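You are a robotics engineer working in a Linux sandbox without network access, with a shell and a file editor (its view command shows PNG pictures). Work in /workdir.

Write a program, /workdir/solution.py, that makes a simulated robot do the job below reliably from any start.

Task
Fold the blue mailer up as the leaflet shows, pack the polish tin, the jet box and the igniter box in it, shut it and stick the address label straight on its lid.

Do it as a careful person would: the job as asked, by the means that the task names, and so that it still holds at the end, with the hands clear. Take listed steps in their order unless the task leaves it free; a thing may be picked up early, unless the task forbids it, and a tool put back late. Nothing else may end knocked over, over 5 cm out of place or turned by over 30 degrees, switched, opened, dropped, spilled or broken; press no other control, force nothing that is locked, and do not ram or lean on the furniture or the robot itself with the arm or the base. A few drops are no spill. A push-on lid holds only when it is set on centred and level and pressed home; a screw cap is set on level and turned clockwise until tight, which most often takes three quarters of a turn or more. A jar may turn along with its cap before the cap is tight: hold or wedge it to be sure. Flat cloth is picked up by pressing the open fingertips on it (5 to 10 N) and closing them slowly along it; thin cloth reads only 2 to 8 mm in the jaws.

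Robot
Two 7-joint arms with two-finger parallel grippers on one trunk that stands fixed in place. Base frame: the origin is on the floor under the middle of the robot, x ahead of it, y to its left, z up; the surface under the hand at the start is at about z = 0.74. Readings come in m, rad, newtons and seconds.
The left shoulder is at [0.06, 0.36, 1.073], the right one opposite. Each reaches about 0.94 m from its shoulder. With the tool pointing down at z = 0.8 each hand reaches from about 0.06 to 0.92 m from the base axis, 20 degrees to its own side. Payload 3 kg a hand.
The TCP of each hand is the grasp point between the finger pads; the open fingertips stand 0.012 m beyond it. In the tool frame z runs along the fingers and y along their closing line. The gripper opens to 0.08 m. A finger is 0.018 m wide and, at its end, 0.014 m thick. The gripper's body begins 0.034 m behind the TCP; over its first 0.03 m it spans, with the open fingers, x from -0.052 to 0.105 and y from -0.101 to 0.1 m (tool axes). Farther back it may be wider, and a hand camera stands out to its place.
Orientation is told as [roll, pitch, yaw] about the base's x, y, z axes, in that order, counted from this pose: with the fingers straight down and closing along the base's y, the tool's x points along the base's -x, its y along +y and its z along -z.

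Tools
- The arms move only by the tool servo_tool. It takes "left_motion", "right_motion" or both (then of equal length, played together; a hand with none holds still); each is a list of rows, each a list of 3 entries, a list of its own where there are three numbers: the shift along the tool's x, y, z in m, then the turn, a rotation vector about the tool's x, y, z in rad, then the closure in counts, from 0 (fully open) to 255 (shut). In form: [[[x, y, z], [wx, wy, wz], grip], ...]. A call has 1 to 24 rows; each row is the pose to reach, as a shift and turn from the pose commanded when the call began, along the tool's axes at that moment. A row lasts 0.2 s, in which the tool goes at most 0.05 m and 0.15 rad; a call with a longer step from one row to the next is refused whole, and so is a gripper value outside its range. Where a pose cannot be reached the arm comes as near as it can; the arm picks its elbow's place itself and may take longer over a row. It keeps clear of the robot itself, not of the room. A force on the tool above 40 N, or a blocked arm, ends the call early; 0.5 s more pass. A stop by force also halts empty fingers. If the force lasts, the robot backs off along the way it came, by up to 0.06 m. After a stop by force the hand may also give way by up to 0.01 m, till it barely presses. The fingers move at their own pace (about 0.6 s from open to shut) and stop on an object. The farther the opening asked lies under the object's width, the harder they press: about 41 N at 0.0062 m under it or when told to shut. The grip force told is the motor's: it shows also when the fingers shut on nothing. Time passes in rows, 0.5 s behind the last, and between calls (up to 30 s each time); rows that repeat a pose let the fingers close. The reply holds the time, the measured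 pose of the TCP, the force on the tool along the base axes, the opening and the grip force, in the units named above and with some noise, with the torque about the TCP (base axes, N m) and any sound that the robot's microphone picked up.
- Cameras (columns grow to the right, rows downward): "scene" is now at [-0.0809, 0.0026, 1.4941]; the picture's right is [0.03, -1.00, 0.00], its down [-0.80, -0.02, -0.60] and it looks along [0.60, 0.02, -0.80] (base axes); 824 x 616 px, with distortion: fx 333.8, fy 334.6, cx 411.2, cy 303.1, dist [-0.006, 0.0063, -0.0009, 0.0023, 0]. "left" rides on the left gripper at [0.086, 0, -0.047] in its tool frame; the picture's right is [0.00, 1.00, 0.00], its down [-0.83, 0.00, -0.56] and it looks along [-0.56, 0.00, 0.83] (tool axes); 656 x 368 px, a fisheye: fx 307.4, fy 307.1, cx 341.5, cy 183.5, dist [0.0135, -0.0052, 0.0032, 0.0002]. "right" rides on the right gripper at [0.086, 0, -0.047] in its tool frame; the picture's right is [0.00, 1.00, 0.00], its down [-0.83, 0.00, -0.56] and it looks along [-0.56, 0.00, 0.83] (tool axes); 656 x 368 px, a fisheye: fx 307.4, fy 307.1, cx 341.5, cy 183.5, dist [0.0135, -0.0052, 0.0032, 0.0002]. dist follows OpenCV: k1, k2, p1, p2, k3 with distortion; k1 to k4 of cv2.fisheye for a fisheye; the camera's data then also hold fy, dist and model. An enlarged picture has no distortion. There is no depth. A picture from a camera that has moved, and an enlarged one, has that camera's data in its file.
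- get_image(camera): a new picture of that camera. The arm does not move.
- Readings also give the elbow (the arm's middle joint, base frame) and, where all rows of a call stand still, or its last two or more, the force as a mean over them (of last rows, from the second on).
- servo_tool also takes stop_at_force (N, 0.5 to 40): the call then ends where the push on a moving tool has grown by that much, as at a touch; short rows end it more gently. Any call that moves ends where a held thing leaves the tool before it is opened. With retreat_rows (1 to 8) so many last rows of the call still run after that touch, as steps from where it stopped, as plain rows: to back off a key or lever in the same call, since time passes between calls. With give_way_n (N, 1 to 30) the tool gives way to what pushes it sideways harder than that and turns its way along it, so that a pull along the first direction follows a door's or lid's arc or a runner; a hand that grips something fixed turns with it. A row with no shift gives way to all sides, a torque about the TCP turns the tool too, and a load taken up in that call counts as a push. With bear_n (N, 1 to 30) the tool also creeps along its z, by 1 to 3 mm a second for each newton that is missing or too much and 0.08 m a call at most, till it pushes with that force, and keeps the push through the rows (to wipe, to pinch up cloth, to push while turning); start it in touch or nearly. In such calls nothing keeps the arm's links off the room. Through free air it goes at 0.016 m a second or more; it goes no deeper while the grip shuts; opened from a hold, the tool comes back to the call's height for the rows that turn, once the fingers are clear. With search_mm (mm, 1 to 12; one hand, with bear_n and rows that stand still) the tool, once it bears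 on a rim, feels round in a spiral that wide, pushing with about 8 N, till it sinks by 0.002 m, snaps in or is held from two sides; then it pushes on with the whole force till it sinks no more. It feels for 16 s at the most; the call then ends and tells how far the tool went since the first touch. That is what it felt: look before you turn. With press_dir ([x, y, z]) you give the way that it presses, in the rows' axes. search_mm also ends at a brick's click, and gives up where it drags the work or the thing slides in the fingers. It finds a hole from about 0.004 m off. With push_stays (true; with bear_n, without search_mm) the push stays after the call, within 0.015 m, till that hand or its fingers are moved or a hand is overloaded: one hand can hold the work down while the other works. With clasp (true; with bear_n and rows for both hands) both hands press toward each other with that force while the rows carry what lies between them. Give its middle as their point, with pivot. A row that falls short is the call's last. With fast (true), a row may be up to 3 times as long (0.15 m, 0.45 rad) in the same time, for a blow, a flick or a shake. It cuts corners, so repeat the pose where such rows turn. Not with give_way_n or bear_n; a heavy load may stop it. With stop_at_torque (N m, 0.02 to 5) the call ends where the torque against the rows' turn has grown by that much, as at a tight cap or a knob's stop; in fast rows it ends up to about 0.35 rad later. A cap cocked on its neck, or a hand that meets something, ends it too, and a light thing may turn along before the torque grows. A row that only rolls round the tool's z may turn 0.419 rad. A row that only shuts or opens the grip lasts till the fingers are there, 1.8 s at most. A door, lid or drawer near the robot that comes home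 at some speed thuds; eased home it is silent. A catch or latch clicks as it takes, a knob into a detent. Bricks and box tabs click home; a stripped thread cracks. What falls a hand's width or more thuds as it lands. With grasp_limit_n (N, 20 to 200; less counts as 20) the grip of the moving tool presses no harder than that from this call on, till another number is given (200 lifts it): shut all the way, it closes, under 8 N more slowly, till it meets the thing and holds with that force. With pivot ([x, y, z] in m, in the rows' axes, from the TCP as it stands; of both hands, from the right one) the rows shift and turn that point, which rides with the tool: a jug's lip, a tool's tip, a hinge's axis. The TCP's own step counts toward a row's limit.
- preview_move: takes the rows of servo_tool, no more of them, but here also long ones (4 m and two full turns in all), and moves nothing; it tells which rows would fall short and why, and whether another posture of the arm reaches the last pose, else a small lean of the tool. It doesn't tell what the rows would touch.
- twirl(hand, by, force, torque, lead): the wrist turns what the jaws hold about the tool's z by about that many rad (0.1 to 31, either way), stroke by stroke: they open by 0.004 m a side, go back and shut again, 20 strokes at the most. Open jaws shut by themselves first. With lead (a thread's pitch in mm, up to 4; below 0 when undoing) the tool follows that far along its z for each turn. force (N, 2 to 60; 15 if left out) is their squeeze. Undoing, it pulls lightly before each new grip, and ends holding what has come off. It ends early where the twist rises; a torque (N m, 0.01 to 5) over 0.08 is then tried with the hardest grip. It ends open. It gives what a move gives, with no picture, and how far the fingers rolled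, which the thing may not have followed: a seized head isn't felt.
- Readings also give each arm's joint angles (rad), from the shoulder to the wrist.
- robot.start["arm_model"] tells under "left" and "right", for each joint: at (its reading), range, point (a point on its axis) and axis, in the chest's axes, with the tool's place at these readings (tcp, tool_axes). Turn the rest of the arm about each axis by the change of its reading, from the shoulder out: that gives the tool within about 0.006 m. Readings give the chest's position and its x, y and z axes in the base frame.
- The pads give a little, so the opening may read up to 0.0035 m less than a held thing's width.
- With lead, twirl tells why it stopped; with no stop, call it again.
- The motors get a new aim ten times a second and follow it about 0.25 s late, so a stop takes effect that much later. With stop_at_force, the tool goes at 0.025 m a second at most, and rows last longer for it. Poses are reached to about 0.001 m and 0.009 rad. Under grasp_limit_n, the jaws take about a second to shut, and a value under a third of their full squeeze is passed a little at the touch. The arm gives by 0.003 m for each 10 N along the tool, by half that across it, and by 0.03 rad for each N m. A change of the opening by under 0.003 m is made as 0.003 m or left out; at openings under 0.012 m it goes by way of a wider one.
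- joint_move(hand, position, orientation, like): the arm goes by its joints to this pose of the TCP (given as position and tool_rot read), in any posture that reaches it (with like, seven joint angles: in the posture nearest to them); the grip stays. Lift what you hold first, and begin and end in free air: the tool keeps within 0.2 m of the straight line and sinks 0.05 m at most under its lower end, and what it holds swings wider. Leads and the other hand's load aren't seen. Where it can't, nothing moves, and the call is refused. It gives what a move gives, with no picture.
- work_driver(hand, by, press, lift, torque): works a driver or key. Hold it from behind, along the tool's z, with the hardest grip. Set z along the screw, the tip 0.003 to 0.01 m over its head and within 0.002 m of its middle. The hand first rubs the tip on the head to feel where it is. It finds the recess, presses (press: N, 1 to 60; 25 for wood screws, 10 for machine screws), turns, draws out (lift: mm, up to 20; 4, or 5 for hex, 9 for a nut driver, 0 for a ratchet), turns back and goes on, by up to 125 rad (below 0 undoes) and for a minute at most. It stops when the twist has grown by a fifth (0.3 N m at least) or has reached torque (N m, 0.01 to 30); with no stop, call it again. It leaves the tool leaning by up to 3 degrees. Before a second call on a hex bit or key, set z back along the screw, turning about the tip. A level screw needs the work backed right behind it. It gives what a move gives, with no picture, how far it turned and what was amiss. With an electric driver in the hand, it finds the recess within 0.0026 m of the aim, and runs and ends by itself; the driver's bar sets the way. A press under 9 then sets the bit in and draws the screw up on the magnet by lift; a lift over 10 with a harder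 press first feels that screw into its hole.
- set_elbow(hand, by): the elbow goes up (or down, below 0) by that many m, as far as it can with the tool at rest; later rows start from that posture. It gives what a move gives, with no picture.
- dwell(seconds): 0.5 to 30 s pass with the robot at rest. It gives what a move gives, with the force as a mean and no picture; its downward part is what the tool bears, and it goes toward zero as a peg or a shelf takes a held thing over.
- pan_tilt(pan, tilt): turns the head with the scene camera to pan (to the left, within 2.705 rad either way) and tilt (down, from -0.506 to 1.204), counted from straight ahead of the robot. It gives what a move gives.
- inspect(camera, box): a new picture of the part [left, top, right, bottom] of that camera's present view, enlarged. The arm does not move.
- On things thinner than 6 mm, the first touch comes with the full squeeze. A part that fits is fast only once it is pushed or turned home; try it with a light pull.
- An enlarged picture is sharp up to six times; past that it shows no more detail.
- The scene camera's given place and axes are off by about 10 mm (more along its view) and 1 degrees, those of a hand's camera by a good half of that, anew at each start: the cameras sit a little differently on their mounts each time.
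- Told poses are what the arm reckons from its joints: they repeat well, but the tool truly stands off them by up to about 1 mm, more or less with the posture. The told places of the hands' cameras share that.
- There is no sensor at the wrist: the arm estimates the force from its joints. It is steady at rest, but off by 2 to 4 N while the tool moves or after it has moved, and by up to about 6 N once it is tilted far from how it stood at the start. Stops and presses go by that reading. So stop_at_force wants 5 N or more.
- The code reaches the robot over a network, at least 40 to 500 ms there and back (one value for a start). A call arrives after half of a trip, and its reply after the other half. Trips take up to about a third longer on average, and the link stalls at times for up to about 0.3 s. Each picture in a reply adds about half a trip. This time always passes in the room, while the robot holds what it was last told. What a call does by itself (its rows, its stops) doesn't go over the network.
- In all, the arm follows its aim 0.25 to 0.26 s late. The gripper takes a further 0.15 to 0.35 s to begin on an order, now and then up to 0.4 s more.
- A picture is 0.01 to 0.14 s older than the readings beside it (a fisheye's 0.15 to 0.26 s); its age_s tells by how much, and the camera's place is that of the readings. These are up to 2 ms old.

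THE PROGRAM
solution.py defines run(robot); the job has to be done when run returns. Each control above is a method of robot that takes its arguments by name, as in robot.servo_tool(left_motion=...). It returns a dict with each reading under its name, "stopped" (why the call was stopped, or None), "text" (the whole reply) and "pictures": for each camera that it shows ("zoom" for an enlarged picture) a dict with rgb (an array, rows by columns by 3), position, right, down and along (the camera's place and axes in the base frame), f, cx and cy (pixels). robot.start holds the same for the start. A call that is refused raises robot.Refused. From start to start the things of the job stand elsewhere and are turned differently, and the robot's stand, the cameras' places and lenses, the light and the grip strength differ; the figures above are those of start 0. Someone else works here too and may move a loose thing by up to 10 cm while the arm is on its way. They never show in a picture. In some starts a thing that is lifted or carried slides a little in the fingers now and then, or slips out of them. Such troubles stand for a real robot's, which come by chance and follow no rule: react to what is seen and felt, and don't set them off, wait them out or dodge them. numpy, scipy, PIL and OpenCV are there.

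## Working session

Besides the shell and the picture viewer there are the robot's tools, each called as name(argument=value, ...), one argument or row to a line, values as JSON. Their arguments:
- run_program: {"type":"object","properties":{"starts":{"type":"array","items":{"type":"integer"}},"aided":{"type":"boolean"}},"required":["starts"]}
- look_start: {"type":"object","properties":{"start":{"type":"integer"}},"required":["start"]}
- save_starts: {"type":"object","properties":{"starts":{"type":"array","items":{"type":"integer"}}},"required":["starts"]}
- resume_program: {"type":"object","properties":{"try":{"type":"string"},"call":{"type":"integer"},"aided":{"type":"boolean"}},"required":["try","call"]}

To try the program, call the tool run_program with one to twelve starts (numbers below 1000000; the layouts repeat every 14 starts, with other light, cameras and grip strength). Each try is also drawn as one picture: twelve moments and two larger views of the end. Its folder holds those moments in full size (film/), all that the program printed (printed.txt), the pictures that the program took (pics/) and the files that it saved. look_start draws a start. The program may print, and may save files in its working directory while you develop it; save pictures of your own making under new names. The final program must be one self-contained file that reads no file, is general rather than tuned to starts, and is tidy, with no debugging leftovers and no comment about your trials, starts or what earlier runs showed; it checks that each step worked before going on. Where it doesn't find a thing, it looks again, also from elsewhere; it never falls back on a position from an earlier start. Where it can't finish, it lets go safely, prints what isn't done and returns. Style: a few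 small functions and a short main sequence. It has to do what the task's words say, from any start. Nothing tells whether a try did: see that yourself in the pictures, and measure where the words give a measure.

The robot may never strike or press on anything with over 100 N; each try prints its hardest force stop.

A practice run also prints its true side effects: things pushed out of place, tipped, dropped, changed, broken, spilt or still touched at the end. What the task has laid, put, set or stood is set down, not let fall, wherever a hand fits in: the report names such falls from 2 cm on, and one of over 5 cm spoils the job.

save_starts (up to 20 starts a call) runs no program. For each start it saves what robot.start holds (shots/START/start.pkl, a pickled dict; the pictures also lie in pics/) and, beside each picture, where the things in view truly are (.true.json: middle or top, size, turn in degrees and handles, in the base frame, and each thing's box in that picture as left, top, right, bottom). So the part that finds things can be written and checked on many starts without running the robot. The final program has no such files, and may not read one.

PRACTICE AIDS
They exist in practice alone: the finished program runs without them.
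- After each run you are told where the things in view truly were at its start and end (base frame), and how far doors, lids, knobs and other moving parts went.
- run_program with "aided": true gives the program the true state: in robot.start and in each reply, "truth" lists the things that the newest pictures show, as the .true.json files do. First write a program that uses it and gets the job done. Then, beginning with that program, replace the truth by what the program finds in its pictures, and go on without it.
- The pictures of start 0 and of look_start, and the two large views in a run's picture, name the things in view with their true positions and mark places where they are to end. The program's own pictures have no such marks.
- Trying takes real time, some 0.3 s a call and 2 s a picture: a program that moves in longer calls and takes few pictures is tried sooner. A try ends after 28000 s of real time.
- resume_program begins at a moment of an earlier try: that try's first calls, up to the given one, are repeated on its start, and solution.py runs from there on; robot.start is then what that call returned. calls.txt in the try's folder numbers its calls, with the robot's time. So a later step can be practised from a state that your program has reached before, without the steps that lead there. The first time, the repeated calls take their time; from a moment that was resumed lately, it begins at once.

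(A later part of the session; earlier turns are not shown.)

run_program(
  starts=[91,92,93,94,95,96],
)

```text
start 91: the program ran to its end; ended at 778 s after 399 calls; force stops 0; side effects: none; picture: runs/149_start91/film.png
truly, at the start (base frame, m): blue mailer middle [0.442, 0.02, 0.741], turned -90.0 degrees; polish tin middle [0.58, 0.407, 0.757], turned -80.0 degrees; blue mailer inside top [0.446, 0.02, 0.743], turned -90.0 degrees; jet box middle [0.391, 0.415, 0.757], turned 53.0 degrees; igniter box middle [0.501, 0.394, 0.757], turned -84.0 degrees; address label middle [0.51, -0.362, 0.815], turned -75.0 degrees; spares board middle [0.509, 0.395, 0.744], turned -80.0 degrees; blue mailer left inner wall middle [0.442, 0.219, 0.741], turned to 0.0 degrees (shut 90.0, open 0.0); blue mailer right outer wall middle [0.442, -0.11, 0.741], turned to 0.0 degrees (shut 90.0, open 0.0); blue mailer right front ear middle [0.35, -0.102, 0.741], turned to -0.0 degrees (shut 90.0, open 0.0); blue mailer front wall middle [0.349, 0.02, 0.741], turned to 0.0 degrees (shut 90.0, open 0.0); blue mailer right wall top middle [0.442, -0.145, 0.741], turned to 0.0 degrees (shut 90.0, open 0.0); blue mailer left wall top middle [0.442, 0.185, 0.741], turned to 0.0 degrees (shut 90.0, open 0.0); blue mailer right inner wall middle [0.442, -0.179, 0.741], turned to 0.0 degrees (shut 90.0, open 0.0); blue mailer right back ear middle [0.534, -0.102, 0.741], turned to 0.0 degrees (shut 90.0, open 0.0); blue mailer back wall middle [0.535, 0.02, 0.741], turned to -0.0 degrees (shut 90.0, open 0.0)
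truly, at the end (base frame, m): blue mailer middle [0.501, -0.001, 0.741], turned -87.0 degrees; polish tin middle [0.5, 0.041, 0.751], turned -48.0 degrees; blue mailer inside top [0.505, -0.001, 0.743], turned -87.0 degrees; jet box middle [0.499, -0.051, 0.751], turned -177.0 degrees; igniter box middle [0.499, -0.006, 0.751], turned 2.0 degrees; address label middle [0.504, -0.021, 0.804], turned -87.0 degrees; label feeder middle [0.544, -0.353, 0.777], turned -75.0 degrees; spares board middle [0.509, 0.395, 0.744], turned -80.0 degrees; blue mailer right wall top middle [0.505, -0.096, 0.805], turned to 89.8 degrees (shut 90.0, open 0.0); blue mailer left wall top middle [0.496, 0.094, 0.805], turned to 88.3 degrees (shut 90.0, open 0.0); blue mailer right front ear middle [0.471, -0.098, 0.772], turned to 89.5 degrees (shut 90.0, open 0.0); blue mailer right outer wall middle [0.505, -0.1, 0.773], turned to 89.6 degrees (shut 90.0, open 0.0); blue mailer left outer wall middle [0.496, 0.097, 0.773], turned to 89.6 degrees (shut 90.0, open 0.0); blue mailer left front ear middle [0.462, 0.092, 0.772], turned to 89.5 degrees (shut 90.0, open 0.0); blue mailer right inner wall middle [0.505, -0.093, 0.774], turned to 89.6 degrees (shut 90.0, open 0.0); blue mailer left inner wall middle [0.496, 0.09, 0.774], turned to 91.0 degrees (shut 90.0, open 0.0)
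truly, parts that move: blue mailer left inner wall turns from 90 (shut) to 0 (open) degrees: 0 at the start, 0 to 109.7 on the way, 91 at the end; blue mailer right outer wall turns from 90 (shut) to 0 (open) degrees: 0 at the start, 0 to 90.4 on the way, 89.6 at the end; blue mailer right front ear turns from 90 (shut) to 0 (open) degrees: -0 at the start, -32.1 to 168.8 on the way, 89.5 at the end; blue mailer front wall turns from 90 (shut) to 0 (open) degrees: 0 at the start, 0 to 149.8 on the way, 89.4 at the end; blue mailer right wall top turns from 90 (shut) to 0 (open) degrees: 0 at the start, -0.8 to 98.4 on the way, 89.8 at the end; blue mailer left wall top turns from 90 (shut) to 0 (open) degrees: 0 at the start, -0.4 to 98.1 on the way, 88.3 at the end; blue mailer right inner wall turns from 90 (shut) to 0 (open) degrees: 0 at the start, 0 to 105.3 on the way, 89.6 at the end; blue mailer right back ear turns from 90 (shut) to 0 (open) degrees: 0 at the start, -0.3 to 171.3 on the way, 89.6 at the end
The mailer is folded, packed, shut and labelled.

start 92: the program ran to its end; ended at 885 s after 398 calls; force stops 0; side effects: none; picture: runs/149_start92/film.png
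truly, at the start (base frame, m): blue mailer middle [0.366, -0.165, 0.741], turned -91.0 degrees; polish tin middle [0.499, 0.216, 0.757], turned -106.0 degrees; blue mailer inside top [0.37, -0.165, 0.743], turned -91.0 degrees; jet box middle [0.342, 0.302, 0.757], turned -25.0 degrees; igniter box middle [0.422, 0.238, 0.757], turned -110.0 degrees; address label middle [0.43, -0.508, 0.815], turned -104.0 degrees; blue mailer right lid wing middle [0.55, -0.278, 0.741], turned to 0.0 degrees (shut 90.0, open 0.0); blue mailer lid middle [0.55, -0.168, 0.741], turned to -0.0 degrees (shut 90.0, open 0.0); blue mailer right back ear middle [0.456, -0.289, 0.741], turned to 0.0 degrees (shut 90.0, open 0.0); blue mailer back wall middle [0.459, -0.166, 0.741], turned to -0.0 degrees (shut 90.0, open 0.0); blue mailer tuck flap middle [0.638, -0.169, 0.741], turned to -0.0 degrees (shut 90.0, open 0.0); blue mailer right outer wall middle [0.364, -0.295, 0.741], turned to 0.0 degrees (shut 90.0, open 0.0); blue mailer right wall top middle [0.363, -0.33, 0.741], turned to 0.0 degrees (shut 90.0, open 0.0); blue mailer left lid wing middle [0.553, -0.057, 0.741], turned to 0.0 degrees (shut 90.0, open 0.0); blue mailer right inner wall middle [0.363, -0.364, 0.741], turned to 0.0 degrees (shut 90.0, open 0.0); blue mailer left back ear middle [0.459, -0.044, 0.741], turned to 0.0 degrees (shut 90.0, open 0.0)
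truly, at the end (base frame, m): blue mailer middle [0.498, 0.001, 0.741], turned -87.0 degrees; polish tin middle [0.496, 0.043, 0.751], turned -74.0 degrees; blue mailer inside top [0.502, 0.001, 0.743], turned -87.0 degrees; jet box middle [0.501, -0.047, 0.751], turned 6.0 degrees; igniter box middle [0.497, -0.006, 0.751], turned 2.0 degrees; address label middle [0.501, -0.02, 0.804], turned -87.0 degrees; label feeder middle [0.465, -0.517, 0.777], turned -104.0 degrees; spares board middle [0.43, 0.236, 0.744], turned -106.0 degrees; blue mailer left wall top middle [0.493, 0.096, 0.805], turned to 89.1 degrees (shut 90.0, open 0.0); blue mailer right wall top middle [0.504, -0.094, 0.805], turned to 89.8 degrees (shut 90.0, open 0.0); blue mailer left outer wall middle [0.493, 0.099, 0.773], turned to 89.6 degrees (shut 90.0, open 0.0); blue mailer left front ear middle [0.459, 0.094, 0.772], turned to 89.5 degrees (shut 90.0, open 0.0); blue mailer right front ear middle [0.469, -0.096, 0.772], turned to 89.5 degrees (shut 90.0, open 0.0); blue mailer right outer wall middle [0.504, -0.098, 0.773], turned to 89.6 degrees (shut 90.0, open 0.0); blue mailer left inner wall middle [0.493, 0.092, 0.774], turned to 90.3 degrees (shut 90.0, open 0.0); blue mailer left lid wing middle [0.494, 0.084, 0.779], turned to 98.0 degrees (shut 90.0, open 0.0)
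truly, parts that move: blue mailer right lid wing turns from 90 (shut) to 0 (open) degrees: 0 at the start, 0 to 172 on the way, 103.1 at the end; blue mailer lid turns from 90 (shut) to 0 (open) degrees: -0 at the start, -0.9 to 91.5 on the way, 91.5 at the end; blue mailer right back ear turns from 90 (shut) to 0 (open) degrees: 0 at the start, -0.1 to 172 on the way, 89.6 at the end; blue mailer back wall turns from 90 (shut) to 0 (open) degrees: -0 at the start, -0 to 91.2 on the way, 90.7 at the end; blue mailer tuck flap turns from 90 (shut) to 0 (open) degrees: -0 at the start, -1.5 to 115.6 on the way, 88.1 at the end; blue mailer right outer wall turns from 90 (shut) to 0 (open) degrees: 0 at the start, 0 to 90.4 on the way, 89.6 at the end; blue mailer right wall top turns from 90 (shut) to 0 (open) degrees: 0 at the start, -1.2 to 98.8 on the way, 89.8 at the end; blue mailer left lid wing turns from 90 (shut) to 0 (open) degrees: 0 at the start, 0 to 172 on the way, 98 at the end
The mailer is folded, packed, shut and labelled.

start 93: the program ran to its end; ended at 853 s after 399 calls; force stops 0; side effects: none; picture: runs/149_start93/film.png
truly, at the start (base frame, m): blue mailer middle [0.528, 0.004, 0.741], turned -93.0 degrees; polish tin middle [0.679, 0.363, 0.757], turned -76.0 degrees; blue mailer inside top [0.532, 0.004, 0.743], turned -93.0 degrees; jet box middle [0.482, 0.276, 0.755], turned -127.0 degrees; igniter box middle [0.601, 0.343, 0.757], turned -80.0 degrees; address label middle [0.58, -0.412, 0.815], turned -75.0 degrees; blue mailer right back ear middle [0.613, -0.123, 0.741], turned to 0.0 degrees (shut 90.0, open 0.0); blue mailer right lid wing middle [0.707, -0.116, 0.741], turned to 0.0 degrees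 (shut 90.0, open 0.0); blue mailer back wall middle [0.621, -0.001, 0.741], turned to -0.0 degrees (shut 90.0, open 0.0); blue mailer right outer wall middle [0.521, -0.126, 0.741], turned to 0.0 degrees (shut 90.0, open 0.0); blue mailer lid middle [0.712, -0.006, 0.741], turned to -0.0 degrees (shut 90.0, open 0.0); blue mailer right wall top middle [0.519, -0.161, 0.741], turned to 0.0 degrees (shut 90.0, open 0.0); blue mailer right inner wall middle [0.518, -0.195, 0.741], turned to 0.0 degrees (shut 90.0, open 0.0); blue mailer tuck flap middle [0.799, -0.01, 0.741], turned to -0.0 degrees (shut 90.0, open 0.0); blue mailer right front ear middle [0.43, -0.114, 0.741], turned to -0.0 degrees (shut 90.0, open 0.0); spares board middle [0.609, 0.345, 0.744], turned -76.0 degrees
truly, at the end (base frame, m): blue mailer middle [0.513, -0.003, 0.741], turned -86.0 degrees; polish tin middle [0.51, 0.039, 0.751], turned -43.0 degrees; blue mailer inside top [0.517, -0.003, 0.743], turned -86.0 degrees; jet box middle [0.516, -0.048, 0.751], turned 3.0 degrees; igniter box middle [0.512, -0.009, 0.751], turned 4.0 degrees; address label middle [0.517, -0.022, 0.804], turned -86.0 degrees; label feeder middle [0.614, -0.403, 0.777], turned -75.0 degrees; spares board middle [0.609, 0.345, 0.744], turned -76.0 degrees; blue mailer right wall top middle [0.52, -0.098, 0.805], turned to 89.7 degrees (shut 90.0, open 0.0); blue mailer left wall top middle [0.506, 0.092, 0.805], turned to 89.5 degrees (shut 90.0, open 0.0); blue mailer right front ear middle [0.485, -0.1, 0.772], turned to 89.5 degrees (shut 90.0, open 0.0); blue mailer right outer wall middle [0.52, -0.101, 0.773], turned to 89.6 degrees (shut 90.0, open 0.0); blue mailer left outer wall middle [0.506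, 0.095, 0.773], turned to 89.6 degrees (shut 90.0, open 0.0); blue mailer left front ear middle [0.472, 0.089, 0.772], turned to 89.5 degrees (shut 90.0, open 0.0); blue mailer right inner wall middle [0.519, -0.094, 0.774], turned to 89.6 degrees (shut 90.0, open 0.0); blue mailer left inner wall middle [0.506, 0.088, 0.774], turned to 89.8 degrees (shut 90.0, open 0.0)
truly, parts that move: blue mailer right back ear turns from 90 (shut) to 0 (open) degrees: 0 at the start, -0.4 to 171.6 on the way, 89.6 at the end; blue mailer right lid wing turns from 90 (shut) to 0 (open) degrees: 0 at the start, 0 to 172 on the way, 103.2 at the end; blue mailer back wall turns from 90 (shut) to 0 (open) degrees: -0 at the start, -0 to 91.2 on the way, 90.7 at the end; blue mailer right outer wall turns from 90 (shut) to 0 (open) degrees: 0 at the start, -0.1 to 90.1 on the way, 89.6 at the end; blue mailer lid turns from 90 (shut) to 0 (open) degrees: -0 at the start, -0.9 to 91.5 on the way, 91.5 at the end; blue mailer right wall top turns from 90 (shut) to 0 (open) degrees: 0 at the start, -1 to 98.8 on the way, 89.7 at the end; blue mailer right inner wall turns from 90 (shut) to 0 (open) degrees: 0 at the start, 0 to 109.3 on the way, 89.6 at the end; blue mailer tuck flap turns from 90 (shut) to 0 (open) degrees: -0 at the start, -0.4 to 116.2 on the way, 88.1 at the end
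Trouble: the igniter box slipped out
The mailer is folded, packed, shut and labelled.

start 94: the program ran to its end; ended at 794 s after 412 calls; force stops 0; side effects: none; picture: runs/149_start94/film.png
truly, at the start (base frame, m): blue mailer middle [0.418, 0.077, 0.741], turned -91.0 degrees; polish tin middle [0.56, 0.431, 0.757], turned -85.0 degrees; blue mailer inside top [0.422, 0.077, 0.743], turned -91.0 degrees; jet box middle [0.376, 0.385, 0.757], turned -150.0 degrees; igniter box middle [0.48, 0.424, 0.757], turned -89.0 degrees; address label middle [0.504, -0.324, 0.815], turned -58.0 degrees; spares board middle [0.488, 0.425, 0.744], turned -85.0 degrees; blue mailer left inner wall middle [0.419, 0.276, 0.741], turned to 0.0 degrees (shut 90.0, open 0.0); blue mailer left wall top middle [0.419, 0.242, 0.741], turned to 0.0 degrees (shut 90.0, open 0.0); blue mailer right lid wing middle [0.602, -0.035, 0.741], turned to 0.0 degrees (shut 90.0, open 0.0); blue mailer lid middle [0.602, 0.075, 0.741], turned to -0.0 degrees (shut 90.0, open 0.0); blue mailer left back ear middle [0.51, 0.198, 0.741], turned to 0.0 degrees (shut 90.0, open 0.0); blue mailer tuck flap middle [0.69, 0.074, 0.741], turned to -0.0 degrees (shut 90.0, open 0.0); blue mailer left outer wall middle [0.419, 0.207, 0.741], turned to 0.0 degrees (shut 90.0, open 0.0); blue mailer right back ear middle [0.508, -0.046, 0.741], turned to 0.0 degrees (shut 90.0, open 0.0); blue mailer back wall middle [0.511, 0.076, 0.741], turned to -0.0 degrees (shut 90.0, open 0.0)
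truly, at the end (base frame, m): blue mailer middle [0.497, 0.038, 0.741], turned -87.0 degrees; polish tin middle [0.497, 0.08, 0.751], turned -53.0 degrees; blue mailer inside top [0.501, 0.038, 0.743], turned -87.0 degrees; jet box middle [0.5, -0.01, 0.751], turned -177.0 degrees; igniter box middle [0.499, 0.033, 0.751], turned 3.0 degrees; address label middle [0.501, 0.018, 0.804], turned -87.0 degrees; label feeder middle [0.534, -0.305, 0.777], turned -58.0 degrees; spares board middle [0.488, 0.425, 0.744], turned -85.0 degrees; blue mailer left wall top middle [0.492, 0.133, 0.805], turned to 88.0 degrees (shut 90.0, open 0.0); blue mailer left outer wall middle [0.492, 0.136, 0.773], turned to 89.6 degrees (shut 90.0, open 0.0); blue mailer left front ear middle [0.457, 0.131, 0.772], turned to 89.5 degrees (shut 90.0, open 0.0); blue mailer left inner wall middle [0.492, 0.129, 0.774], turned to 91.4 degrees (shut 90.0, open 0.0); blue mailer left lid wing middle [0.493, 0.122, 0.779], turned to 95.9 degrees (shut 90.0, open 0.0); blue mailer right wall top middle [0.502, -0.058, 0.805], turned to 89.7 degrees (shut 90.0, open 0.0); blue mailer right front ear middle [0.468, -0.059, 0.772], turned to 89.5 degrees (shut 90.0, open 0.0); blue mailer right outer wall middle [0.502, -0.061, 0.773], turned to 89.6 degrees (shut 90.0, open 0.0)
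truly, parts that move: blue mailer left inner wall turns from 90 (shut) to 0 (open) degrees: 0 at the start, 0 to 109.7 on the way, 91.4 at the end; blue mailer left wall top turns from 90 (shut) to 0 (open) degrees: 0 at the start, -0.4 to 96.8 on the way, 88 at the end; blue mailer right lid wing turns from 90 (shut) to 0 (open) degrees: 0 at the start, 0 to 172 on the way, 103.1 at the end; blue mailer lid turns from 90 (shut) to 0 (open) degrees: -0 at the start, -0.3 to 91.5 on the way, 91.5 at the end; blue mailer left back ear turns from 90 (shut) to 0 (open) degrees: 0 at the start, 0 to 171.7 on the way, 89.6 at the end; blue mailer tuck flap turns from 90 (shut) to 0 (open) degrees: -0 at the start, -2.1 to 115.1 on the way, 88.1 at the end; blue mailer left outer wall turns from 90 (shut) to 0 (open) degrees: 0 at the start, -0.1 to 90.4 on the way, 89.6 at the end; blue mailer right back ear turns from 90 (shut) to 0 (open) degrees: 0 at the start, 0 to 170.9 on the way, 89.6 at the end
The mailer is folded, packed, shut and labelled.

start 95: the program ran to its end; ended at 839 s after 386 calls; force stops 0; side effects: none; picture: runs/149_start95/film.png
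truly, at the start (base frame, m): blue mailer middle [0.519, -0.056, 0.741], turned -82.0 degrees; polish tin middle [0.514, 0.246, 0.757], turned -136.0 degrees; blue mailer inside top [0.523, -0.056, 0.743], turned -82.0 degrees; jet box middle [0.467, 0.332, 0.757], turned 118.0 degrees; igniter box middle [0.587, 0.278, 0.757], turned -93.0 degrees; address label middle [0.62, -0.429, 0.815], turned -119.0 degrees; blue mailer right outer wall middle [0.538, -0.185, 0.741], turned to 0.0 degrees (shut 90.0, open 0.0); blue mailer right wall top middle [0.543, -0.22, 0.741], turned to 0.0 degrees (shut 90.0, open 0.0); blue mailer right inner wall middle [0.547, -0.253, 0.741], turned to 0.0 degrees (shut 90.0, open 0.0); blue mailer right front ear middle [0.446, -0.191, 0.741], turned to -0.0 degrees (shut 90.0, open 0.0); blue mailer right back ear middle [0.627, -0.164, 0.741], turned to 0.0 degrees (shut 90.0, open 0.0); blue mailer front wall middle [0.427, -0.07, 0.741], turned to 0.0 degrees (shut 90.0, open 0.0); blue mailer back wall middle [0.611, -0.043, 0.741], turned to -0.0 degrees (shut 90.0, open 0.0); blue mailer right lid wing middle [0.718, -0.139, 0.741], turned to 0.0 degrees (shut 90.0, open 0.0); blue mailer lid middle [0.701, -0.03, 0.741], turned to -0.0 degrees (shut 90.0, open 0.0); blue mailer left outer wall middle [0.5, 0.072, 0.741], turned to 0.0 degrees (shut 90.0, open 0.0)
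truly, at the end (base frame, m): blue mailer middle [0.497, 0.002, 0.741], turned -87.0 degrees; polish tin middle [0.496, 0.047, 0.751], turned -105.0 degrees; blue mailer inside top [0.501, 0.003, 0.743], turned -87.0 degrees; jet box middle [0.499, -0.042, 0.751], turned -177.0 degrees; igniter box middle [0.5, -0.001, 0.751], turned 2.0 degrees; address label middle [0.5, -0.016, 0.804], turned -87.0 degrees; label feeder middle [0.651, -0.446, 0.777], turned -119.0 degrees; spares board middle [0.595, 0.278, 0.744], turned -89.0 degrees; blue mailer left wall top middle [0.493, 0.097, 0.805], turned to 89.2 degrees (shut 90.0, open 0.0); blue mailer right wall top middle [0.502, -0.093, 0.805], turned to 89.9 degrees (shut 90.0, open 0.0); blue mailer left outer wall middle [0.493, 0.101, 0.773], turned to 89.6 degrees (shut 90.0, open 0.0); blue mailer right front ear middle [0.467, -0.094, 0.772], turned to 89.5 degrees (shut 90.0, open 0.0); blue mailer left front ear middle [0.459, 0.096, 0.772], turned to 89.5 degrees (shut 90.0, open 0.0); blue mailer right outer wall middle [0.502, -0.096, 0.773], turned to 89.6 degrees (shut 90.0, open 0.0); blue mailer left inner wall middle [0.493, 0.094, 0.774], turned to 90.2 degrees (shut 90.0, open 0.0); blue mailer left lid wing middle [0.494, 0.087, 0.779], turned to 96.3 degrees (shut 90.0, open 0.0)
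truly, parts that move: blue mailer right outer wall turns from 90 (shut) to 0 (open) degrees: 0 at the start, -0.2 to 90.4 on the way, 89.6 at the end; blue mailer right wall top turns from 90 (shut) to 0 (open) degrees: 0 at the start, -0.9 to 99.2 on the way, 89.9 at the end; blue mailer right inner wall turns from 90 (shut) to 0 (open) degrees: 0 at the start, 0 to 106.9 on the way, 89.4 at the end; blue mailer right front ear turns from 90 (shut) to 0 (open) degrees: -0 at the start, -33.3 to 169.2 on the way, 89.5 at the end; blue mailer right back ear turns from 90 (shut) to 0 (open) degrees: 0 at the start, -0.3 to 172 on the way, 89.6 at the end; blue mailer front wall turns from 90 (shut) to 0 (open) degrees: 0 at the start, 0 to 150 on the way, 89.4 at the end; blue mailer back wall turns from 90 (shut) to 0 (open) degrees: -0 at the start, -0 to 91.2 on the way, 90.7 at the end; blue mailer right lid wing turns from 90 (shut) to 0 (open) degrees: 0 at the start, 0 to 172 on the way, 103.2 at the end
The mailer is folded, packed, shut and labelled.

start 96: the program ran to its end; ended at 862 s after 412 calls; force stops 0; side effects: none; picture: runs/149_start96/film.png
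truly, at the start (base frame, m): blue mailer middle [0.426, 0.08, 0.741], turned -90.0 degrees; polish tin middle [0.575, 0.406, 0.757], turned -86.0 degrees; blue mailer inside top [0.43, 0.08, 0.743], turned -90.0 degrees; jet box middle [0.39, 0.349, 0.757], turned 112.0 degrees; igniter box middle [0.495, 0.401, 0.757], turned -90.0 degrees; address label middle [0.494, -0.261, 0.815], turned -113.0 degrees; blue mailer left inner wall middle [0.425, 0.279, 0.741], turned to 0.0 degrees (shut 90.0, open 0.0); spares board middle [0.503, 0.402, 0.744], turned -86.0 degrees; blue mailer left wall top middle [0.425, 0.245, 0.741], turned to 0.0 degrees (shut 90.0, open 0.0); blue mailer right lid wing middle [0.612, -0.03, 0.741], turned to 0.0 degrees (shut 90.0, open 0.0); blue mailer left outer wall middle [0.425, 0.21, 0.741], turned to 0.0 degrees (shut 90.0, open 0.0); blue mailer left front ear middle [0.334, 0.202, 0.741], turned to -0.0 degrees (shut 90.0, open 0.0); blue mailer right back ear middle [0.518, -0.042, 0.741], turned to 0.0 degrees (shut 90.0, open 0.0); blue mailer lid middle [0.61, 0.081, 0.741], turned to -0.0 degrees (shut 90.0, open 0.0); blue mailer back wall middle [0.519, 0.08, 0.741], turned to -0.0 degrees (shut 90.0, open 0.0); blue mailer tuck flap middle [0.698, 0.081, 0.741], turned to -0.0 degrees (shut 90.0, open 0.0)
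truly, at the end (base frame, m): blue mailer middle [0.503, 0.052, 0.741], turned -87.0 degrees; polish tin middle [0.502, 0.095, 0.751], turned -54.0 degrees; blue mailer inside top [0.507, 0.052, 0.743], turned -87.0 degrees; jet box middle [0.505, 0.005, 0.751], turned -177.0 degrees; igniter box middle [0.501, 0.046, 0.751], turned 3.0 degrees; address label middle [0.508, 0.032, 0.804], turned -87.0 degrees; label feeder middle [0.527, -0.275, 0.777], turned -113.0 degrees; spares board middle [0.503, 0.402, 0.744], turned -86.0 degrees; blue mailer left wall top middle [0.498, 0.147, 0.805], turned to 88.3 degrees (shut 90.0, open 0.0); blue mailer left outer wall middle [0.497, 0.15, 0.773], turned to 89.6 degrees (shut 90.0, open 0.0); blue mailer left front ear middle [0.463, 0.145, 0.772], turned to 89.5 degrees (shut 90.0, open 0.0); blue mailer left inner wall middle [0.498, 0.143, 0.774], turned to 91.1 degrees (shut 90.0, open 0.0); blue mailer left lid wing middle [0.499, 0.138, 0.779], turned to 93.1 degrees (shut 90.0, open 0.0); blue mailer lid middle [0.504, 0.052, 0.802], turned to 91.5 degrees (shut 90.0, open 0.0); blue mailer right wall top middle [0.509, -0.043, 0.805], turned to 89.1 degrees (shut 90.0, open 0.0); blue mailer front wall middle [0.441, 0.048, 0.773], turned to 89.4 degrees (shut 90.0, open 0.0)
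truly, parts that move: blue mailer left inner wall turns from 90 (shut) to 0 (open) degrees: 0 at the start, 0 to 111 on the way, 91.1 at the end; blue mailer left wall top turns from 90 (shut) to 0 (open) degrees: 0 at the start, -0.4 to 97.1 on the way, 88.3 at the end; blue mailer right lid wing turns from 90 (shut) to 0 (open) degrees: 0 at the start, 0 to 172 on the way, 103.2 at the end; blue mailer left outer wall turns from 90 (shut) to 0 (open) degrees: 0 at the start, 0 to 90.4 on the way, 89.6 at the end; blue mailer left front ear turns from 90 (shut) to 0 (open) degrees: -0 at the start, -32.9 to 167.9 on the way, 89.5 at the end; blue mailer right back ear turns from 90 (shut) to 0 (open) degrees: 0 at the start, -0.2 to 172 on the way, 89.6 at the end; blue mailer lid turns from 90 (shut) to 0 (open) degrees: -0 at the start, -0.5 to 91.5 on the way, 91.5 at the end; blue mailer back wall turns from 90 (shut) to 0 (open) degrees: -0 at the start, -0 to 91.2 on the way, 90.7 at the end
The mailer is folded, packed, shut and labelled.
```

run_program(
  starts=[97,98,99,100,101,102],
)

```text
start 97: the program ran to its end; ended at 780 s after 409 calls; force stops 0; side effects: none; picture: runs/150_start97/film.png
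truly, at the start (base frame, m): blue mailer middle [0.572, 0.024, 0.741], turned -91.0 degrees; polish tin middle [0.691, 0.408, 0.757], turned -75.0 degrees; blue mailer inside top [0.576, 0.024, 0.743], turned -91.0 degrees; jet box middle [0.549, 0.408, 0.757], turned -84.0 degrees; igniter box middle [0.613, 0.388, 0.757], turned -79.0 degrees; address label middle [0.66, -0.385, 0.815], turned -76.0 degrees; spares board middle [0.621, 0.39, 0.744], turned -75.0 degrees; blue mailer right back ear middle [0.662, -0.1, 0.741], turned to 0.0 degrees (shut 90.0, open 0.0); blue mailer left inner wall middle [0.576, 0.223, 0.741], turned to 0.0 degrees (shut 90.0, open 0.0); blue mailer right wall top middle [0.569, -0.141, 0.741], turned to 0.0 degrees (shut 90.0, open 0.0); blue mailer right inner wall middle [0.569, -0.175, 0.741], turned to 0.0 degrees (shut 90.0, open 0.0); blue mailer right outer wall middle [0.57, -0.106, 0.741], turned to 0.0 degrees (shut 90.0, open 0.0); blue mailer left wall top middle [0.576, 0.189, 0.741], turned to 0.0 degrees (shut 90.0, open 0.0); blue mailer right lid wing middle [0.756, -0.09, 0.741], turned to 0.0 degrees (shut 90.0, open 0.0); blue mailer left outer wall middle [0.575, 0.154, 0.741], turned to 0.0 degrees (shut 90.0, open 0.0); blue mailer left front ear middle [0.483, 0.148, 0.741], turned to -0.0 degrees (shut 90.0, open 0.0)
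truly, at the end (base frame, m): blue mailer middle [0.509, 0.0, 0.741], turned -89.0 degrees; polish tin middle [0.509, 0.043, 0.751], turned -57.0 degrees; blue mailer inside top [0.513, 0.0, 0.743], turned -89.0 degrees; jet box middle [0.51, -0.046, 0.751], turned 0.0 degrees; igniter box middle [0.507, -0.005, 0.751], turned 0.0 degrees; address label middle [0.502, -0.02, 0.804], turned -89.0 degrees; spares board middle [0.621, 0.39, 0.744], turned -75.0 degrees; label feeder middle [0.694, -0.377, 0.777], turned -76.0 degrees; blue mailer left wall top middle [0.508, 0.095, 0.805], turned to 89.3 degrees (shut 90.0, open 0.0); blue mailer right wall top middle [0.51, -0.095, 0.805], turned to 89.4 degrees (shut 90.0, open 0.0); blue mailer left outer wall middle [0.507, 0.099, 0.773], turned to 89.6 degrees (shut 90.0, open 0.0); blue mailer left front ear middle [0.473, 0.095, 0.772], turned to 89.5 degrees (shut 90.0, open 0.0); blue mailer right front ear middle [0.475, -0.095, 0.772], turned to 89.5 degrees (shut 90.0, open 0.0); blue mailer right outer wall middle [0.51, -0.098, 0.773], turned to 89.6 degrees (shut 90.0, open 0.0); blue mailer left inner wall middle [0.508, 0.092, 0.774], turned to 90.1 degrees (shut 90.0, open 0.0); blue mailer left lid wing middle [0.508, 0.086, 0.779], turned to 94.2 degrees (shut 90.0, open 0.0)
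truly, parts that move: blue mailer right back ear turns from 90 (shut) to 0 (open) degrees: 0 at the start, 0 to 171.7 on the way, 89.6 at the end; blue mailer left inner wall turns from 90 (shut) to 0 (open) degrees: 0 at the start, 0 to 108.8 on the way, 90.1 at the end; blue mailer right wall top turns from 90 (shut) to 0 (open) degrees: 0 at the start, -1 to 97.9 on the way, 89.4 at the end; blue mailer right inner wall turns from 90 (shut) to 0 (open) degrees: 0 at the start, 0 to 102.6 on the way, 90 at the end; blue mailer right outer wall turns from 90 (shut) to 0 (open) degrees: 0 at the start, -0.1 to 90.4 on the way, 89.6 at the end; blue mailer left wall top turns from 90 (shut) to 0 (open) degrees: 0 at the start, -0.4 to 97.2 on the way, 89.3 at the end; blue mailer right lid wing turns from 90 (shut) to 0 (open) degrees: 0 at the start, 0 to 172 on the way, 103.1 at the end; blue mailer left outer wall turns from 90 (shut) to 0 (open) degrees: 0 at the start, -0.3 to 90.4 on the way, 89.6 at the end
Trouble: the polish tin is not in the jaws
The mailer is folded, packed, shut and labelled.

start 98: the program ran to its end; ended at 833 s after 399 calls; force stops 0; side effects: none; picture: runs/150_start98/film.png
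truly, at the start (base frame, m): blue mailer middle [0.424, 0.027, 0.741], turned -85.0 degrees; polish tin middle [0.383, 0.353, 0.757], turned -48.0 degrees; blue mailer inside top [0.428, 0.027, 0.743], turned -85.0 degrees; jet box middle [0.42, 0.428, 0.757], turned 4.0 degrees; igniter box middle [0.484, 0.386, 0.757], turned -91.0 degrees; address label middle [0.516, -0.351, 0.815], turned -70.0 degrees; blue mailer right back ear middle [0.526, -0.088, 0.741], turned to 0.0 degrees (shut 90.0, open 0.0); blue mailer right outer wall middle [0.435, -0.103, 0.741], turned to 0.0 degrees (shut 90.0, open 0.0); blue mailer right wall top middle [0.438, -0.138, 0.741], turned to 0.0 degrees (shut 90.0, open 0.0); blue mailer right lid wing middle [0.618, -0.069, 0.741], turned to 0.0 degrees (shut 90.0, open 0.0); blue mailer right inner wall middle [0.44, -0.172, 0.741], turned to 0.0 degrees (shut 90.0, open 0.0); blue mailer back wall middle [0.517, 0.034, 0.741], turned to -0.0 degrees (shut 90.0, open 0.0); blue mailer lid middle [0.608, 0.041, 0.741], turned to -0.0 degrees (shut 90.0, open 0.0); blue mailer right front ear middle [0.343, -0.103, 0.741], turned to -0.0 degrees (shut 90.0, open 0.0); spares board middle [0.492, 0.386, 0.744], turned -87.0 degrees; label feeder middle [0.55, -0.339, 0.777], turned -70.0 degrees
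truly, at the end (base frame, m): blue mailer middle [0.494, 0.001, 0.741], turned -88.0 degrees; polish tin middle [0.494, 0.043, 0.751], turned -17.0 degrees; blue mailer inside top [0.498, 0.001, 0.743], turned -88.0 degrees; jet box middle [0.495, -0.047, 0.751], turned 2.0 degrees; igniter box middle [0.492, -0.005, 0.751], turned 2.0 degrees; address label middle [0.496, -0.019, 0.804], turned -88.0 degrees; label feeder middle [0.549, -0.339, 0.777], turned -70.0 degrees; spares board middle [0.492, 0.386, 0.744], turned -87.0 degrees; blue mailer left wall top middle [0.49, 0.096, 0.805], turned to 87.4 degrees (shut 90.0, open 0.0); blue mailer right wall top middle [0.498, -0.094, 0.805], turned to 88.9 degrees (shut 90.0, open 0.0); blue mailer left outer wall middle [0.49, 0.1, 0.773], turned to 89.6 degrees (shut 90.0, open 0.0); blue mailer right front ear middle [0.464, -0.095, 0.772], turned to 89.5 degrees (shut 90.0, open 0.0); blue mailer right outer wall middle [0.498, -0.097, 0.773], turned to 89.6 degrees (shut 90.0, open 0.0); blue mailer left front ear middle [0.456, 0.095, 0.772], turned to 89.5 degrees (shut 90.0, open 0.0); blue mailer left inner wall middle [0.49, 0.093, 0.774], turned to 92.0 degrees (shut 90.0, open 0.0); blue mailer left lid wing middle [0.491, 0.087, 0.779], turned to 92.9 degrees (shut 90.0, open 0.0)
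truly, parts that move: blue mailer right back ear turns from 90 (shut) to 0 (open) degrees: 0 at the start, 0 to 171.4 on the way, 89.6 at the end; blue mailer right outer wall turns from 90 (shut) to 0 (open) degrees: 0 at the start, 0 to 90.4 on the way, 89.6 at the end; blue mailer right wall top turns from 90 (shut) to 0 (open) degrees: 0 at the start, -0.8 to 94.6 on the way, 88.9 at the end; blue mailer right lid wing turns from 90 (shut) to 0 (open) degrees: 0 at the start, 0 to 172 on the way, 103.1 at the end; blue mailer right inner wall turns from 90 (shut) to 0 (open) degrees: 0 at the start, 0 to 108.2 on the way, 90.5 at the end; blue mailer back wall turns from 90 (shut) to 0 (open) degrees: -0 at the start, -0 to 91.2 on the way, 90.7 at the end; blue mailer lid turns from 90 (shut) to 0 (open) degrees: -0 at the start, -0.9 to 91.5 on the way, 91.5 at the end; blue mailer right front ear turns from 90 (shut) to 0 (open) degrees: -0 at the start, -27.8 to 169.5 on the way, 89.5 at the end
The mailer is folded, packed, shut and labelled.

start 99: the program ran to its end; ended at 919 s after 432 calls; force stops 0; side effects: none; picture: runs/150_start99/film.png
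truly, at the start (base frame, m): blue mailer middle [0.515, -0.117, 0.741], turned -92.0 degrees; polish tin middle [0.501, 0.329, 0.757], turned -176.0 degrees; blue mailer inside top [0.519, -0.117, 0.743], turned -92.0 degrees; jet box middle [0.485, 0.219, 0.757], turned 97.0 degrees; igniter box middle [0.569, 0.267, 0.757], turned -100.0 degrees; address label middle [0.614, -0.428, 0.815], turned -126.0 degrees; blue mailer right outer wall middle [0.511, -0.247, 0.741], turned to 0.0 degrees (shut 90.0, open 0.0); blue mailer right wall top middle [0.51, -0.282, 0.741], turned to 0.0 degrees (shut 90.0, open 0.0); blue mailer right back ear middle [0.603, -0.242, 0.741], turned to 0.0 degrees (shut 90.0, open 0.0); spares board middle [0.576, 0.266, 0.744], turned -96.0 degrees; blue mailer right inner wall middle [0.509, -0.316, 0.741], turned to 0.0 degrees (shut 90.0, open 0.0); blue mailer right front ear middle [0.42, -0.237, 0.741], turned to -0.0 degrees (shut 90.0, open 0.0); blue mailer back wall middle [0.608, -0.12, 0.741], turned to -0.0 degrees (shut 90.0, open 0.0); blue mailer front wall middle [0.422, -0.114, 0.741], turned to 0.0 degrees (shut 90.0, open 0.0); blue mailer right lid wing middle [0.697, -0.233, 0.741], turned to 0.0 degrees (shut 90.0, open 0.0); blue mailer lid middle [0.699, -0.123, 0.741], turned to -0.0 degrees (shut 90.0, open 0.0)
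truly, at the end (base frame, m): blue mailer middle [0.497, 0.001, 0.741], turned -87.0 degrees; polish tin middle [0.497, 0.045, 0.751], turned -143.0 degrees; blue mailer inside top [0.501, 0.002, 0.743], turned -87.0 degrees; jet box middle [0.498, -0.046, 0.751], turned -177.0 degrees; igniter box middle [0.495, -0.005, 0.751], turned 3.0 degrees; address label middle [0.5, -0.018, 0.804], turned -87.0 degrees; label feeder middle [0.642, -0.449, 0.777], turned -126.0 degrees; spares board middle [0.577, 0.266, 0.744], turned -96.0 degrees; blue mailer left wall top middle [0.492, 0.096, 0.805], turned to 88.9 degrees (shut 90.0, open 0.0); blue mailer right wall top middle [0.503, -0.094, 0.805], turned to 90.1 degrees (shut 90.0, open 0.0); blue mailer left outer wall middle [0.492, 0.1, 0.773], turned to 89.6 degrees (shut 90.0, open 0.0); blue mailer right front ear middle [0.468, -0.096, 0.772], turned to 89.5 degrees (shut 90.0, open 0.0); blue mailer left front ear middle [0.458, 0.094, 0.772], turned to 89.5 degrees (shut 90.0, open 0.0); blue mailer right outer wall middle [0.503, -0.097, 0.773], turned to 89.6 degrees (shut 90.0, open 0.0); blue mailer left inner wall middle [0.492, 0.093, 0.774], turned to 90.4 degrees (shut 90.0, open 0.0); blue mailer left lid wing middle [0.493, 0.086, 0.779], turned to 96.5 degrees (shut 90.0, open 0.0)
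truly, parts that move: blue mailer right outer wall turns from 90 (shut) to 0 (open) degrees: 0 at the start, 0 to 90.4 on the way, 89.6 at the end; blue mailer right wall top turns from 90 (shut) to 0 (open) degrees: 0 at the start, -1 to 98.3 on the way, 90.1 at the end; blue mailer right back ear turns from 90 (shut) to 0 (open) degrees: 0 at the start, -0.3 to 172 on the way, 89.6 at the end; blue mailer right inner wall turns from 90 (shut) to 0 (open) degrees: 0 at the start, 0 to 106.9 on the way, 89.3 at the end; blue mailer right front ear turns from 90 (shut) to 0 (open) degrees: -0 at the start, -34.6 to 170.3 on the way, 89.5 at the end; blue mailer back wall turns from 90 (shut) to 0 (open) degrees: -0 at the start, -0 to 91.2 on the way, 90.7 at the end; blue mailer front wall turns from 90 (shut) to 0 (open) degrees: 0 at the start, 0 to 150.3 on the way, 89.4 at the end; blue mailer right lid wing turns from 90 (shut) to 0 (open) degrees: 0 at the start, 0 to 172 on the way, 103.2 at the end
Trouble: the jet box slipped out
The mailer is folded, packed, shut and labelled.

start 100: the program ran to its end; ended at 874 s after 386 calls; force stops 0; side effects: none; picture: runs/150_start100/film.png
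truly, at the start (base frame, m): blue mailer middle [0.477, -0.055, 0.741], turned -94.0 degrees; polish tin middle [0.433, 0.24, 0.757], turned 110.0 degrees; blue mailer inside top [0.481, -0.056, 0.743], turned -94.0 degrees; jet box middle [0.423, 0.324, 0.757], turned 46.0 degrees; igniter box middle [0.515, 0.28, 0.757], turned -92.0 degrees; address label middle [0.531, -0.451, 0.815], turned -61.0 degrees; blue mailer right outer wall middle [0.468, -0.185, 0.741], turned to 0.0 degrees (shut 90.0, open 0.0); blue mailer right wall top middle [0.466, -0.22, 0.741], turned to 0.0 degrees (shut 90.0, open 0.0); blue mailer right back ear middle [0.56, -0.184, 0.741], turned to 0.0 degrees (shut 90.0, open 0.0); blue mailer right inner wall middle [0.464, -0.254, 0.741], turned to 0.0 degrees (shut 90.0, open 0.0); blue mailer right front ear middle [0.377, -0.171, 0.741], turned to -0.0 degrees (shut 90.0, open 0.0); blue mailer back wall middle [0.57, -0.062, 0.741], turned to -0.0 degrees (shut 90.0, open 0.0); blue mailer right lid wing middle [0.655, -0.178, 0.741], turned to 0.0 degrees (shut 90.0, open 0.0); blue mailer front wall middle [0.385, -0.049, 0.741], turned to 0.0 degrees (shut 90.0, open 0.0); spares board middle [0.523, 0.281, 0.744], turned -88.0 degrees; blue mailer lid middle [0.661, -0.068, 0.741], turned to -0.0 degrees (shut 90.0, open 0.0)
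truly, at the end (base frame, m): blue mailer middle [0.502, 0.001, 0.741], turned -88.0 degrees; polish tin middle [0.499, 0.043, 0.751], turned 139.0 degrees; blue mailer inside top [0.506, 0.001, 0.743], turned -88.0 degrees; jet box middle [0.497, -0.049, 0.751], turned -178.0 degrees; igniter box middle [0.501, -0.005, 0.751], turned 2.0 degrees; address label middle [0.502, -0.02, 0.804], turned -88.0 degrees; label feeder middle [0.562, -0.434, 0.777], turned -61.0 degrees; spares board middle [0.523, 0.281, 0.744], turned -88.0 degrees; blue mailer left wall top middle [0.499, 0.096, 0.805], turned to 88.6 degrees (shut 90.0, open 0.0); blue mailer right wall top middle [0.505, -0.095, 0.805], turned to 88.6 degrees (shut 90.0, open 0.0); blue mailer left outer wall middle [0.499, 0.099, 0.773], turned to 89.6 degrees (shut 90.0, open 0.0); blue mailer right front ear middle [0.471, -0.096, 0.772], turned to 89.5 degrees (shut 90.0, open 0.0); blue mailer right outer wall middle [0.505, -0.098, 0.773], turned to 89.6 degrees (shut 90.0, open 0.0); blue mailer left front ear middle [0.465, 0.095, 0.772], turned to 89.5 degrees (shut 90.0, open 0.0); blue mailer left inner wall middle [0.499, 0.092, 0.774], turned to 90.7 degrees (shut 90.0, open 0.0); blue mailer right inner wall middle [0.505, -0.091, 0.774], turned to 90.8 degrees (shut 90.0, open 0.0)
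truly, parts that move: blue mailer right outer wall turns from 90 (shut) to 0 (open) degrees: 0 at the start, 0 to 90.4 on the way, 89.6 at the end; blue mailer right wall top turns from 90 (shut) to 0 (open) degrees: 0 at the start, -0.9 to 98.2 on the way, 88.6 at the end; blue mailer right back ear turns from 90 (shut) to 0 (open) degrees: 0 at the start, 0 to 171.6 on the way, 89.6 at the end; blue mailer right inner wall turns from 90 (shut) to 0 (open) degrees: 0 at the start, 0 to 110.2 on the way, 90.8 at the end; blue mailer right front ear turns from 90 (shut) to 0 (open) degrees: -0 at the start, -37.5 to 169.5 on the way, 89.5 at the end; blue mailer back wall turns from 90 (shut) to 0 (open) degrees: -0 at the start, -0 to 91.2 on the way, 90.7 at the end; blue mailer right lid wing turns from 90 (shut) to 0 (open) degrees: 0 at the start, 0 to 172 on the way, 103.1 at the end; blue mailer front wall turns from 90 (shut) to 0 (open) degrees: 0 at the start, 0 to 151.1 on the way, 89.4 at the end
The mailer is folded, packed, shut and labelled.

start 101: the program ran to its end; ended at 858 s after 397 calls; force stops 0; side effects: none; picture: runs/150_start101/film.png
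truly, at the start (base frame, m): blue mailer middle [0.466, -0.048, 0.741], turned -91.0 degrees; polish tin middle [0.626, 0.303, 0.757], turned -100.0 degrees; blue mailer inside top [0.47, -0.049, 0.743], turned -91.0 degrees; jet box middle [0.435, 0.309, 0.757], turned 17.0 degrees; igniter box middle [0.547, 0.316, 0.757], turned -104.0 degrees; address label middle [0.534, -0.364, 0.815], turned -124.0 degrees; blue mailer right back ear middle [0.555, -0.173, 0.741], turned to 0.0 degrees (shut 90.0, open 0.0); label feeder middle [0.563, -0.384, 0.777], turned -124.0 degrees; blue mailer right lid wing middle [0.649, -0.162, 0.741], turned to 0.0 degrees (shut 90.0, open 0.0); spares board middle [0.555, 0.315, 0.744], turned -100.0 degrees; blue mailer right wall top middle [0.463, -0.213, 0.741], turned to 0.0 degrees (shut 90.0, open 0.0); blue mailer right inner wall middle [0.462, -0.248, 0.741], turned to 0.0 degrees (shut 90.0, open 0.0); blue mailer right outer wall middle [0.463, -0.178, 0.741], turned to 0.0 degrees (shut 90.0, open 0.0); blue mailer left inner wall middle [0.469, 0.151, 0.741], turned to 0.0 degrees (shut 90.0, open 0.0); blue mailer left wall top middle [0.469, 0.116, 0.741], turned to 0.0 degrees (shut 90.0, open 0.0); blue mailer back wall middle [0.559, -0.05, 0.741], turned to -0.0 degrees (shut 90.0, open 0.0)
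truly, at the end (base frame, m): blue mailer middle [0.503, 0.0, 0.741], turned -88.0 degrees; polish tin middle [0.499, 0.043, 0.751], turned -68.0 degrees; blue mailer inside top [0.507, 0.0, 0.743], turned -88.0 degrees; jet box middle [0.501, -0.047, 0.751], turned 2.0 degrees; igniter box middle [0.5, -0.006, 0.751], turned 2.0 degrees; address label middle [0.507, -0.02, 0.804], turned -88.0 degrees; label feeder middle [0.563, -0.384, 0.777], turned -124.0 degrees; spares board middle [0.555, 0.315, 0.744], turned -100.0 degrees; blue mailer right wall top middle [0.506, -0.095, 0.805], turned to 90.0 degrees (shut 90.0, open 0.0); blue mailer left wall top middle [0.499, 0.095, 0.805], turned to 87.3 degrees (shut 90.0, open 0.0); blue mailer right front ear middle [0.472, -0.096, 0.772], turned to 89.5 degrees (shut 90.0, open 0.0); blue mailer right outer wall middle [0.507, -0.098, 0.773], turned to 89.6 degrees (shut 90.0, open 0.0); blue mailer left outer wall middle [0.499, 0.099, 0.773], turned to 89.6 degrees (shut 90.0, open 0.0); blue mailer left front ear middle [0.465, 0.094, 0.772], turned to 89.5 degrees (shut 90.0, open 0.0); blue mailer right inner wall middle [0.506, -0.091, 0.773], turned to 89.4 degrees (shut 90.0, open 0.0); blue mailer left inner wall middle [0.499, 0.092, 0.774], turned to 92.1 degrees (shut 90.0, open 0.0)
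truly, parts that move: blue mailer right back ear turns from 90 (shut) to 0 (open) degrees: 0 at the start, -0.5 to 171.4 on the way, 89.6 at the end; blue mailer right lid wing turns from 90 (shut) to 0 (open) degrees: 0 at the start, 0 to 172 on the way, 103.1 at the end; blue mailer right wall top turns from 90 (shut) to 0 (open) degrees: 0 at the start, -0.9 to 98.1 on the way, 90 at the end; blue mailer right inner wall turns from 90 (shut) to 0 (open) degrees: 0 at the start, 0 to 106.6 on the way, 89.4 at the end; blue mailer right outer wall turns from 90 (shut) to 0 (open) degrees: 0 at the start, 0 to 90.4 on the way, 89.6 at the end; blue mailer left inner wall turns from 90 (shut) to 0 (open) degrees: 0 at the start, 0 to 111.1 on the way, 92.1 at the end; blue mailer left wall top turns from 90 (shut) to 0 (open) degrees: 0 at the start, -0.4 to 89.5 on the way, 87.3 at the end; blue mailer back wall turns from 90 (shut) to 0 (open) degrees: -0 at the start, -0 to 91.2 on the way, 90.7 at the end
The mailer is folded, packed, shut and labelled.

start 102: the program ran to its end; ended at 887 s after 405 calls; force stops 0; side effects: none; picture: runs/150_start102/film.png
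truly, at the start (base frame, m): blue mailer middle [0.522, 0.085, 0.742], turned -100.0 degrees; polish tin middle [0.49, 0.332, 0.754], turned -135.0 degrees; blue mailer inside top [0.526, 0.084, 0.743], turned -100.0 degrees; jet box middle [0.473, 0.443, 0.757], turned -179.0 degrees; igniter box middle [0.573, 0.413, 0.757], turned -99.0 degrees; address label middle [0.587, -0.232, 0.815], turned -127.0 degrees; blue mailer right outer wall middle [0.5, -0.044, 0.742], turned to 0.0 degrees (shut 90.0, open 0.0); blue mailer right back ear middle [0.591, -0.052, 0.742], turned to -0.0 degrees (shut 90.0, open 0.0); blue mailer right wall top middle [0.494, -0.078, 0.742], turned to 0.0 degrees (shut 90.0, open 0.0); blue mailer back wall middle [0.614, 0.069, 0.742], turned to -0.0 degrees (shut 90.0, open 0.0); blue mailer right inner wall middle [0.488, -0.112, 0.742], turned to 0.0 degrees (shut 90.0, open 0.0); blue mailer right front ear middle [0.411, -0.021, 0.741], turned to 0.0 degrees (shut 90.0, open 0.0); spares board middle [0.581, 0.412, 0.744], turned -95.0 degrees; blue mailer right lid wing middle [0.686, -0.056, 0.742], turned to 0.0 degrees (shut 90.0, open 0.0); blue mailer front wall middle [0.43, 0.1, 0.741], turned to 0.0 degrees (shut 90.0, open 0.0); blue mailer lid middle [0.704, 0.053, 0.742], turned to 0.0 degrees (shut 90.0, open 0.0)
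truly, at the end (base frame, m): blue mailer middle [0.508, 0.086, 0.741], turned -86.0 degrees; polish tin middle [0.503, 0.129, 0.751], turned -168.0 degrees; blue mailer inside top [0.512, 0.086, 0.743], turned -86.0 degrees; jet box middle [0.508, 0.037, 0.751], turned -177.0 degrees; igniter box middle [0.508, 0.079, 0.751], turned 3.0 degrees; address label middle [0.514, 0.065, 0.804], turned -87.0 degrees; blue mailer left wall top middle [0.501, 0.181, 0.805], turned to 86.9 degrees (shut 90.0, open 0.0); spares board middle [0.579, 0.41, 0.744], turned -95.0 degrees; label feeder middle [0.615, -0.253, 0.777], turned -127.0 degrees; blue mailer left outer wall middle [0.501, 0.184, 0.773], turned to 89.6 degrees (shut 90.0, open 0.0); blue mailer left front ear middle [0.467, 0.178, 0.772], turned to 89.5 degrees (shut 90.0, open 0.0); blue mailer left inner wall middle [0.502, 0.177, 0.774], turned to 92.5 degrees (shut 90.0, open 0.0); blue mailer left lid wing middle [0.503, 0.17, 0.779], turned to 95.9 degrees (shut 90.0, open 0.0); blue mailer lid middle [0.509, 0.086, 0.802], turned to 91.5 degrees (shut 90.0, open 0.0); blue mailer front wall middle [0.447, 0.082, 0.773], turned to 89.4 degrees (shut 90.0, open 0.0); blue mailer tuck flap middle [0.45, 0.082, 0.772], turned to 88.1 degrees (shut 90.0, open 0.0)
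truly, parts that move: blue mailer right outer wall turns from 90 (shut) to 0 (open) degrees: 0 at the start, 0 to 90.4 on the way, 89.6 at the end; blue mailer right back ear turns from 90 (shut) to 0 (open) degrees: -0 at the start, -0 to 170.5 on the way, 89.6 at the end; blue mailer right wall top turns from 90 (shut) to 0 (open) degrees: 0 at the start, -0.8 to 98.5 on the way, 90.5 at the end; blue mailer back wall turns from 90 (shut) to 0 (open) degrees: -0 at the start, -0 to 91.2 on the way, 90.7 at the end; blue mailer right inner wall turns from 90 (shut) to 0 (open) degrees: 0 at the start, 0 to 105 on the way, 88.9 at the end; blue mailer right front ear turns from 90 (shut) to 0 (open) degrees: 0 at the start, -35.6 to 169.6 on the way, 89.5 at the end; blue mailer right lid wing turns from 90 (shut) to 0 (open) degrees: 0 at the start, 0 to 172 on the way, 103.1 at the end; blue mailer front wall turns from 90 (shut) to 0 (open) degrees: 0 at the start, 0 to 150.6 on the way, 89.4 at the end
The mailer is folded, packed, shut and labelled.
```

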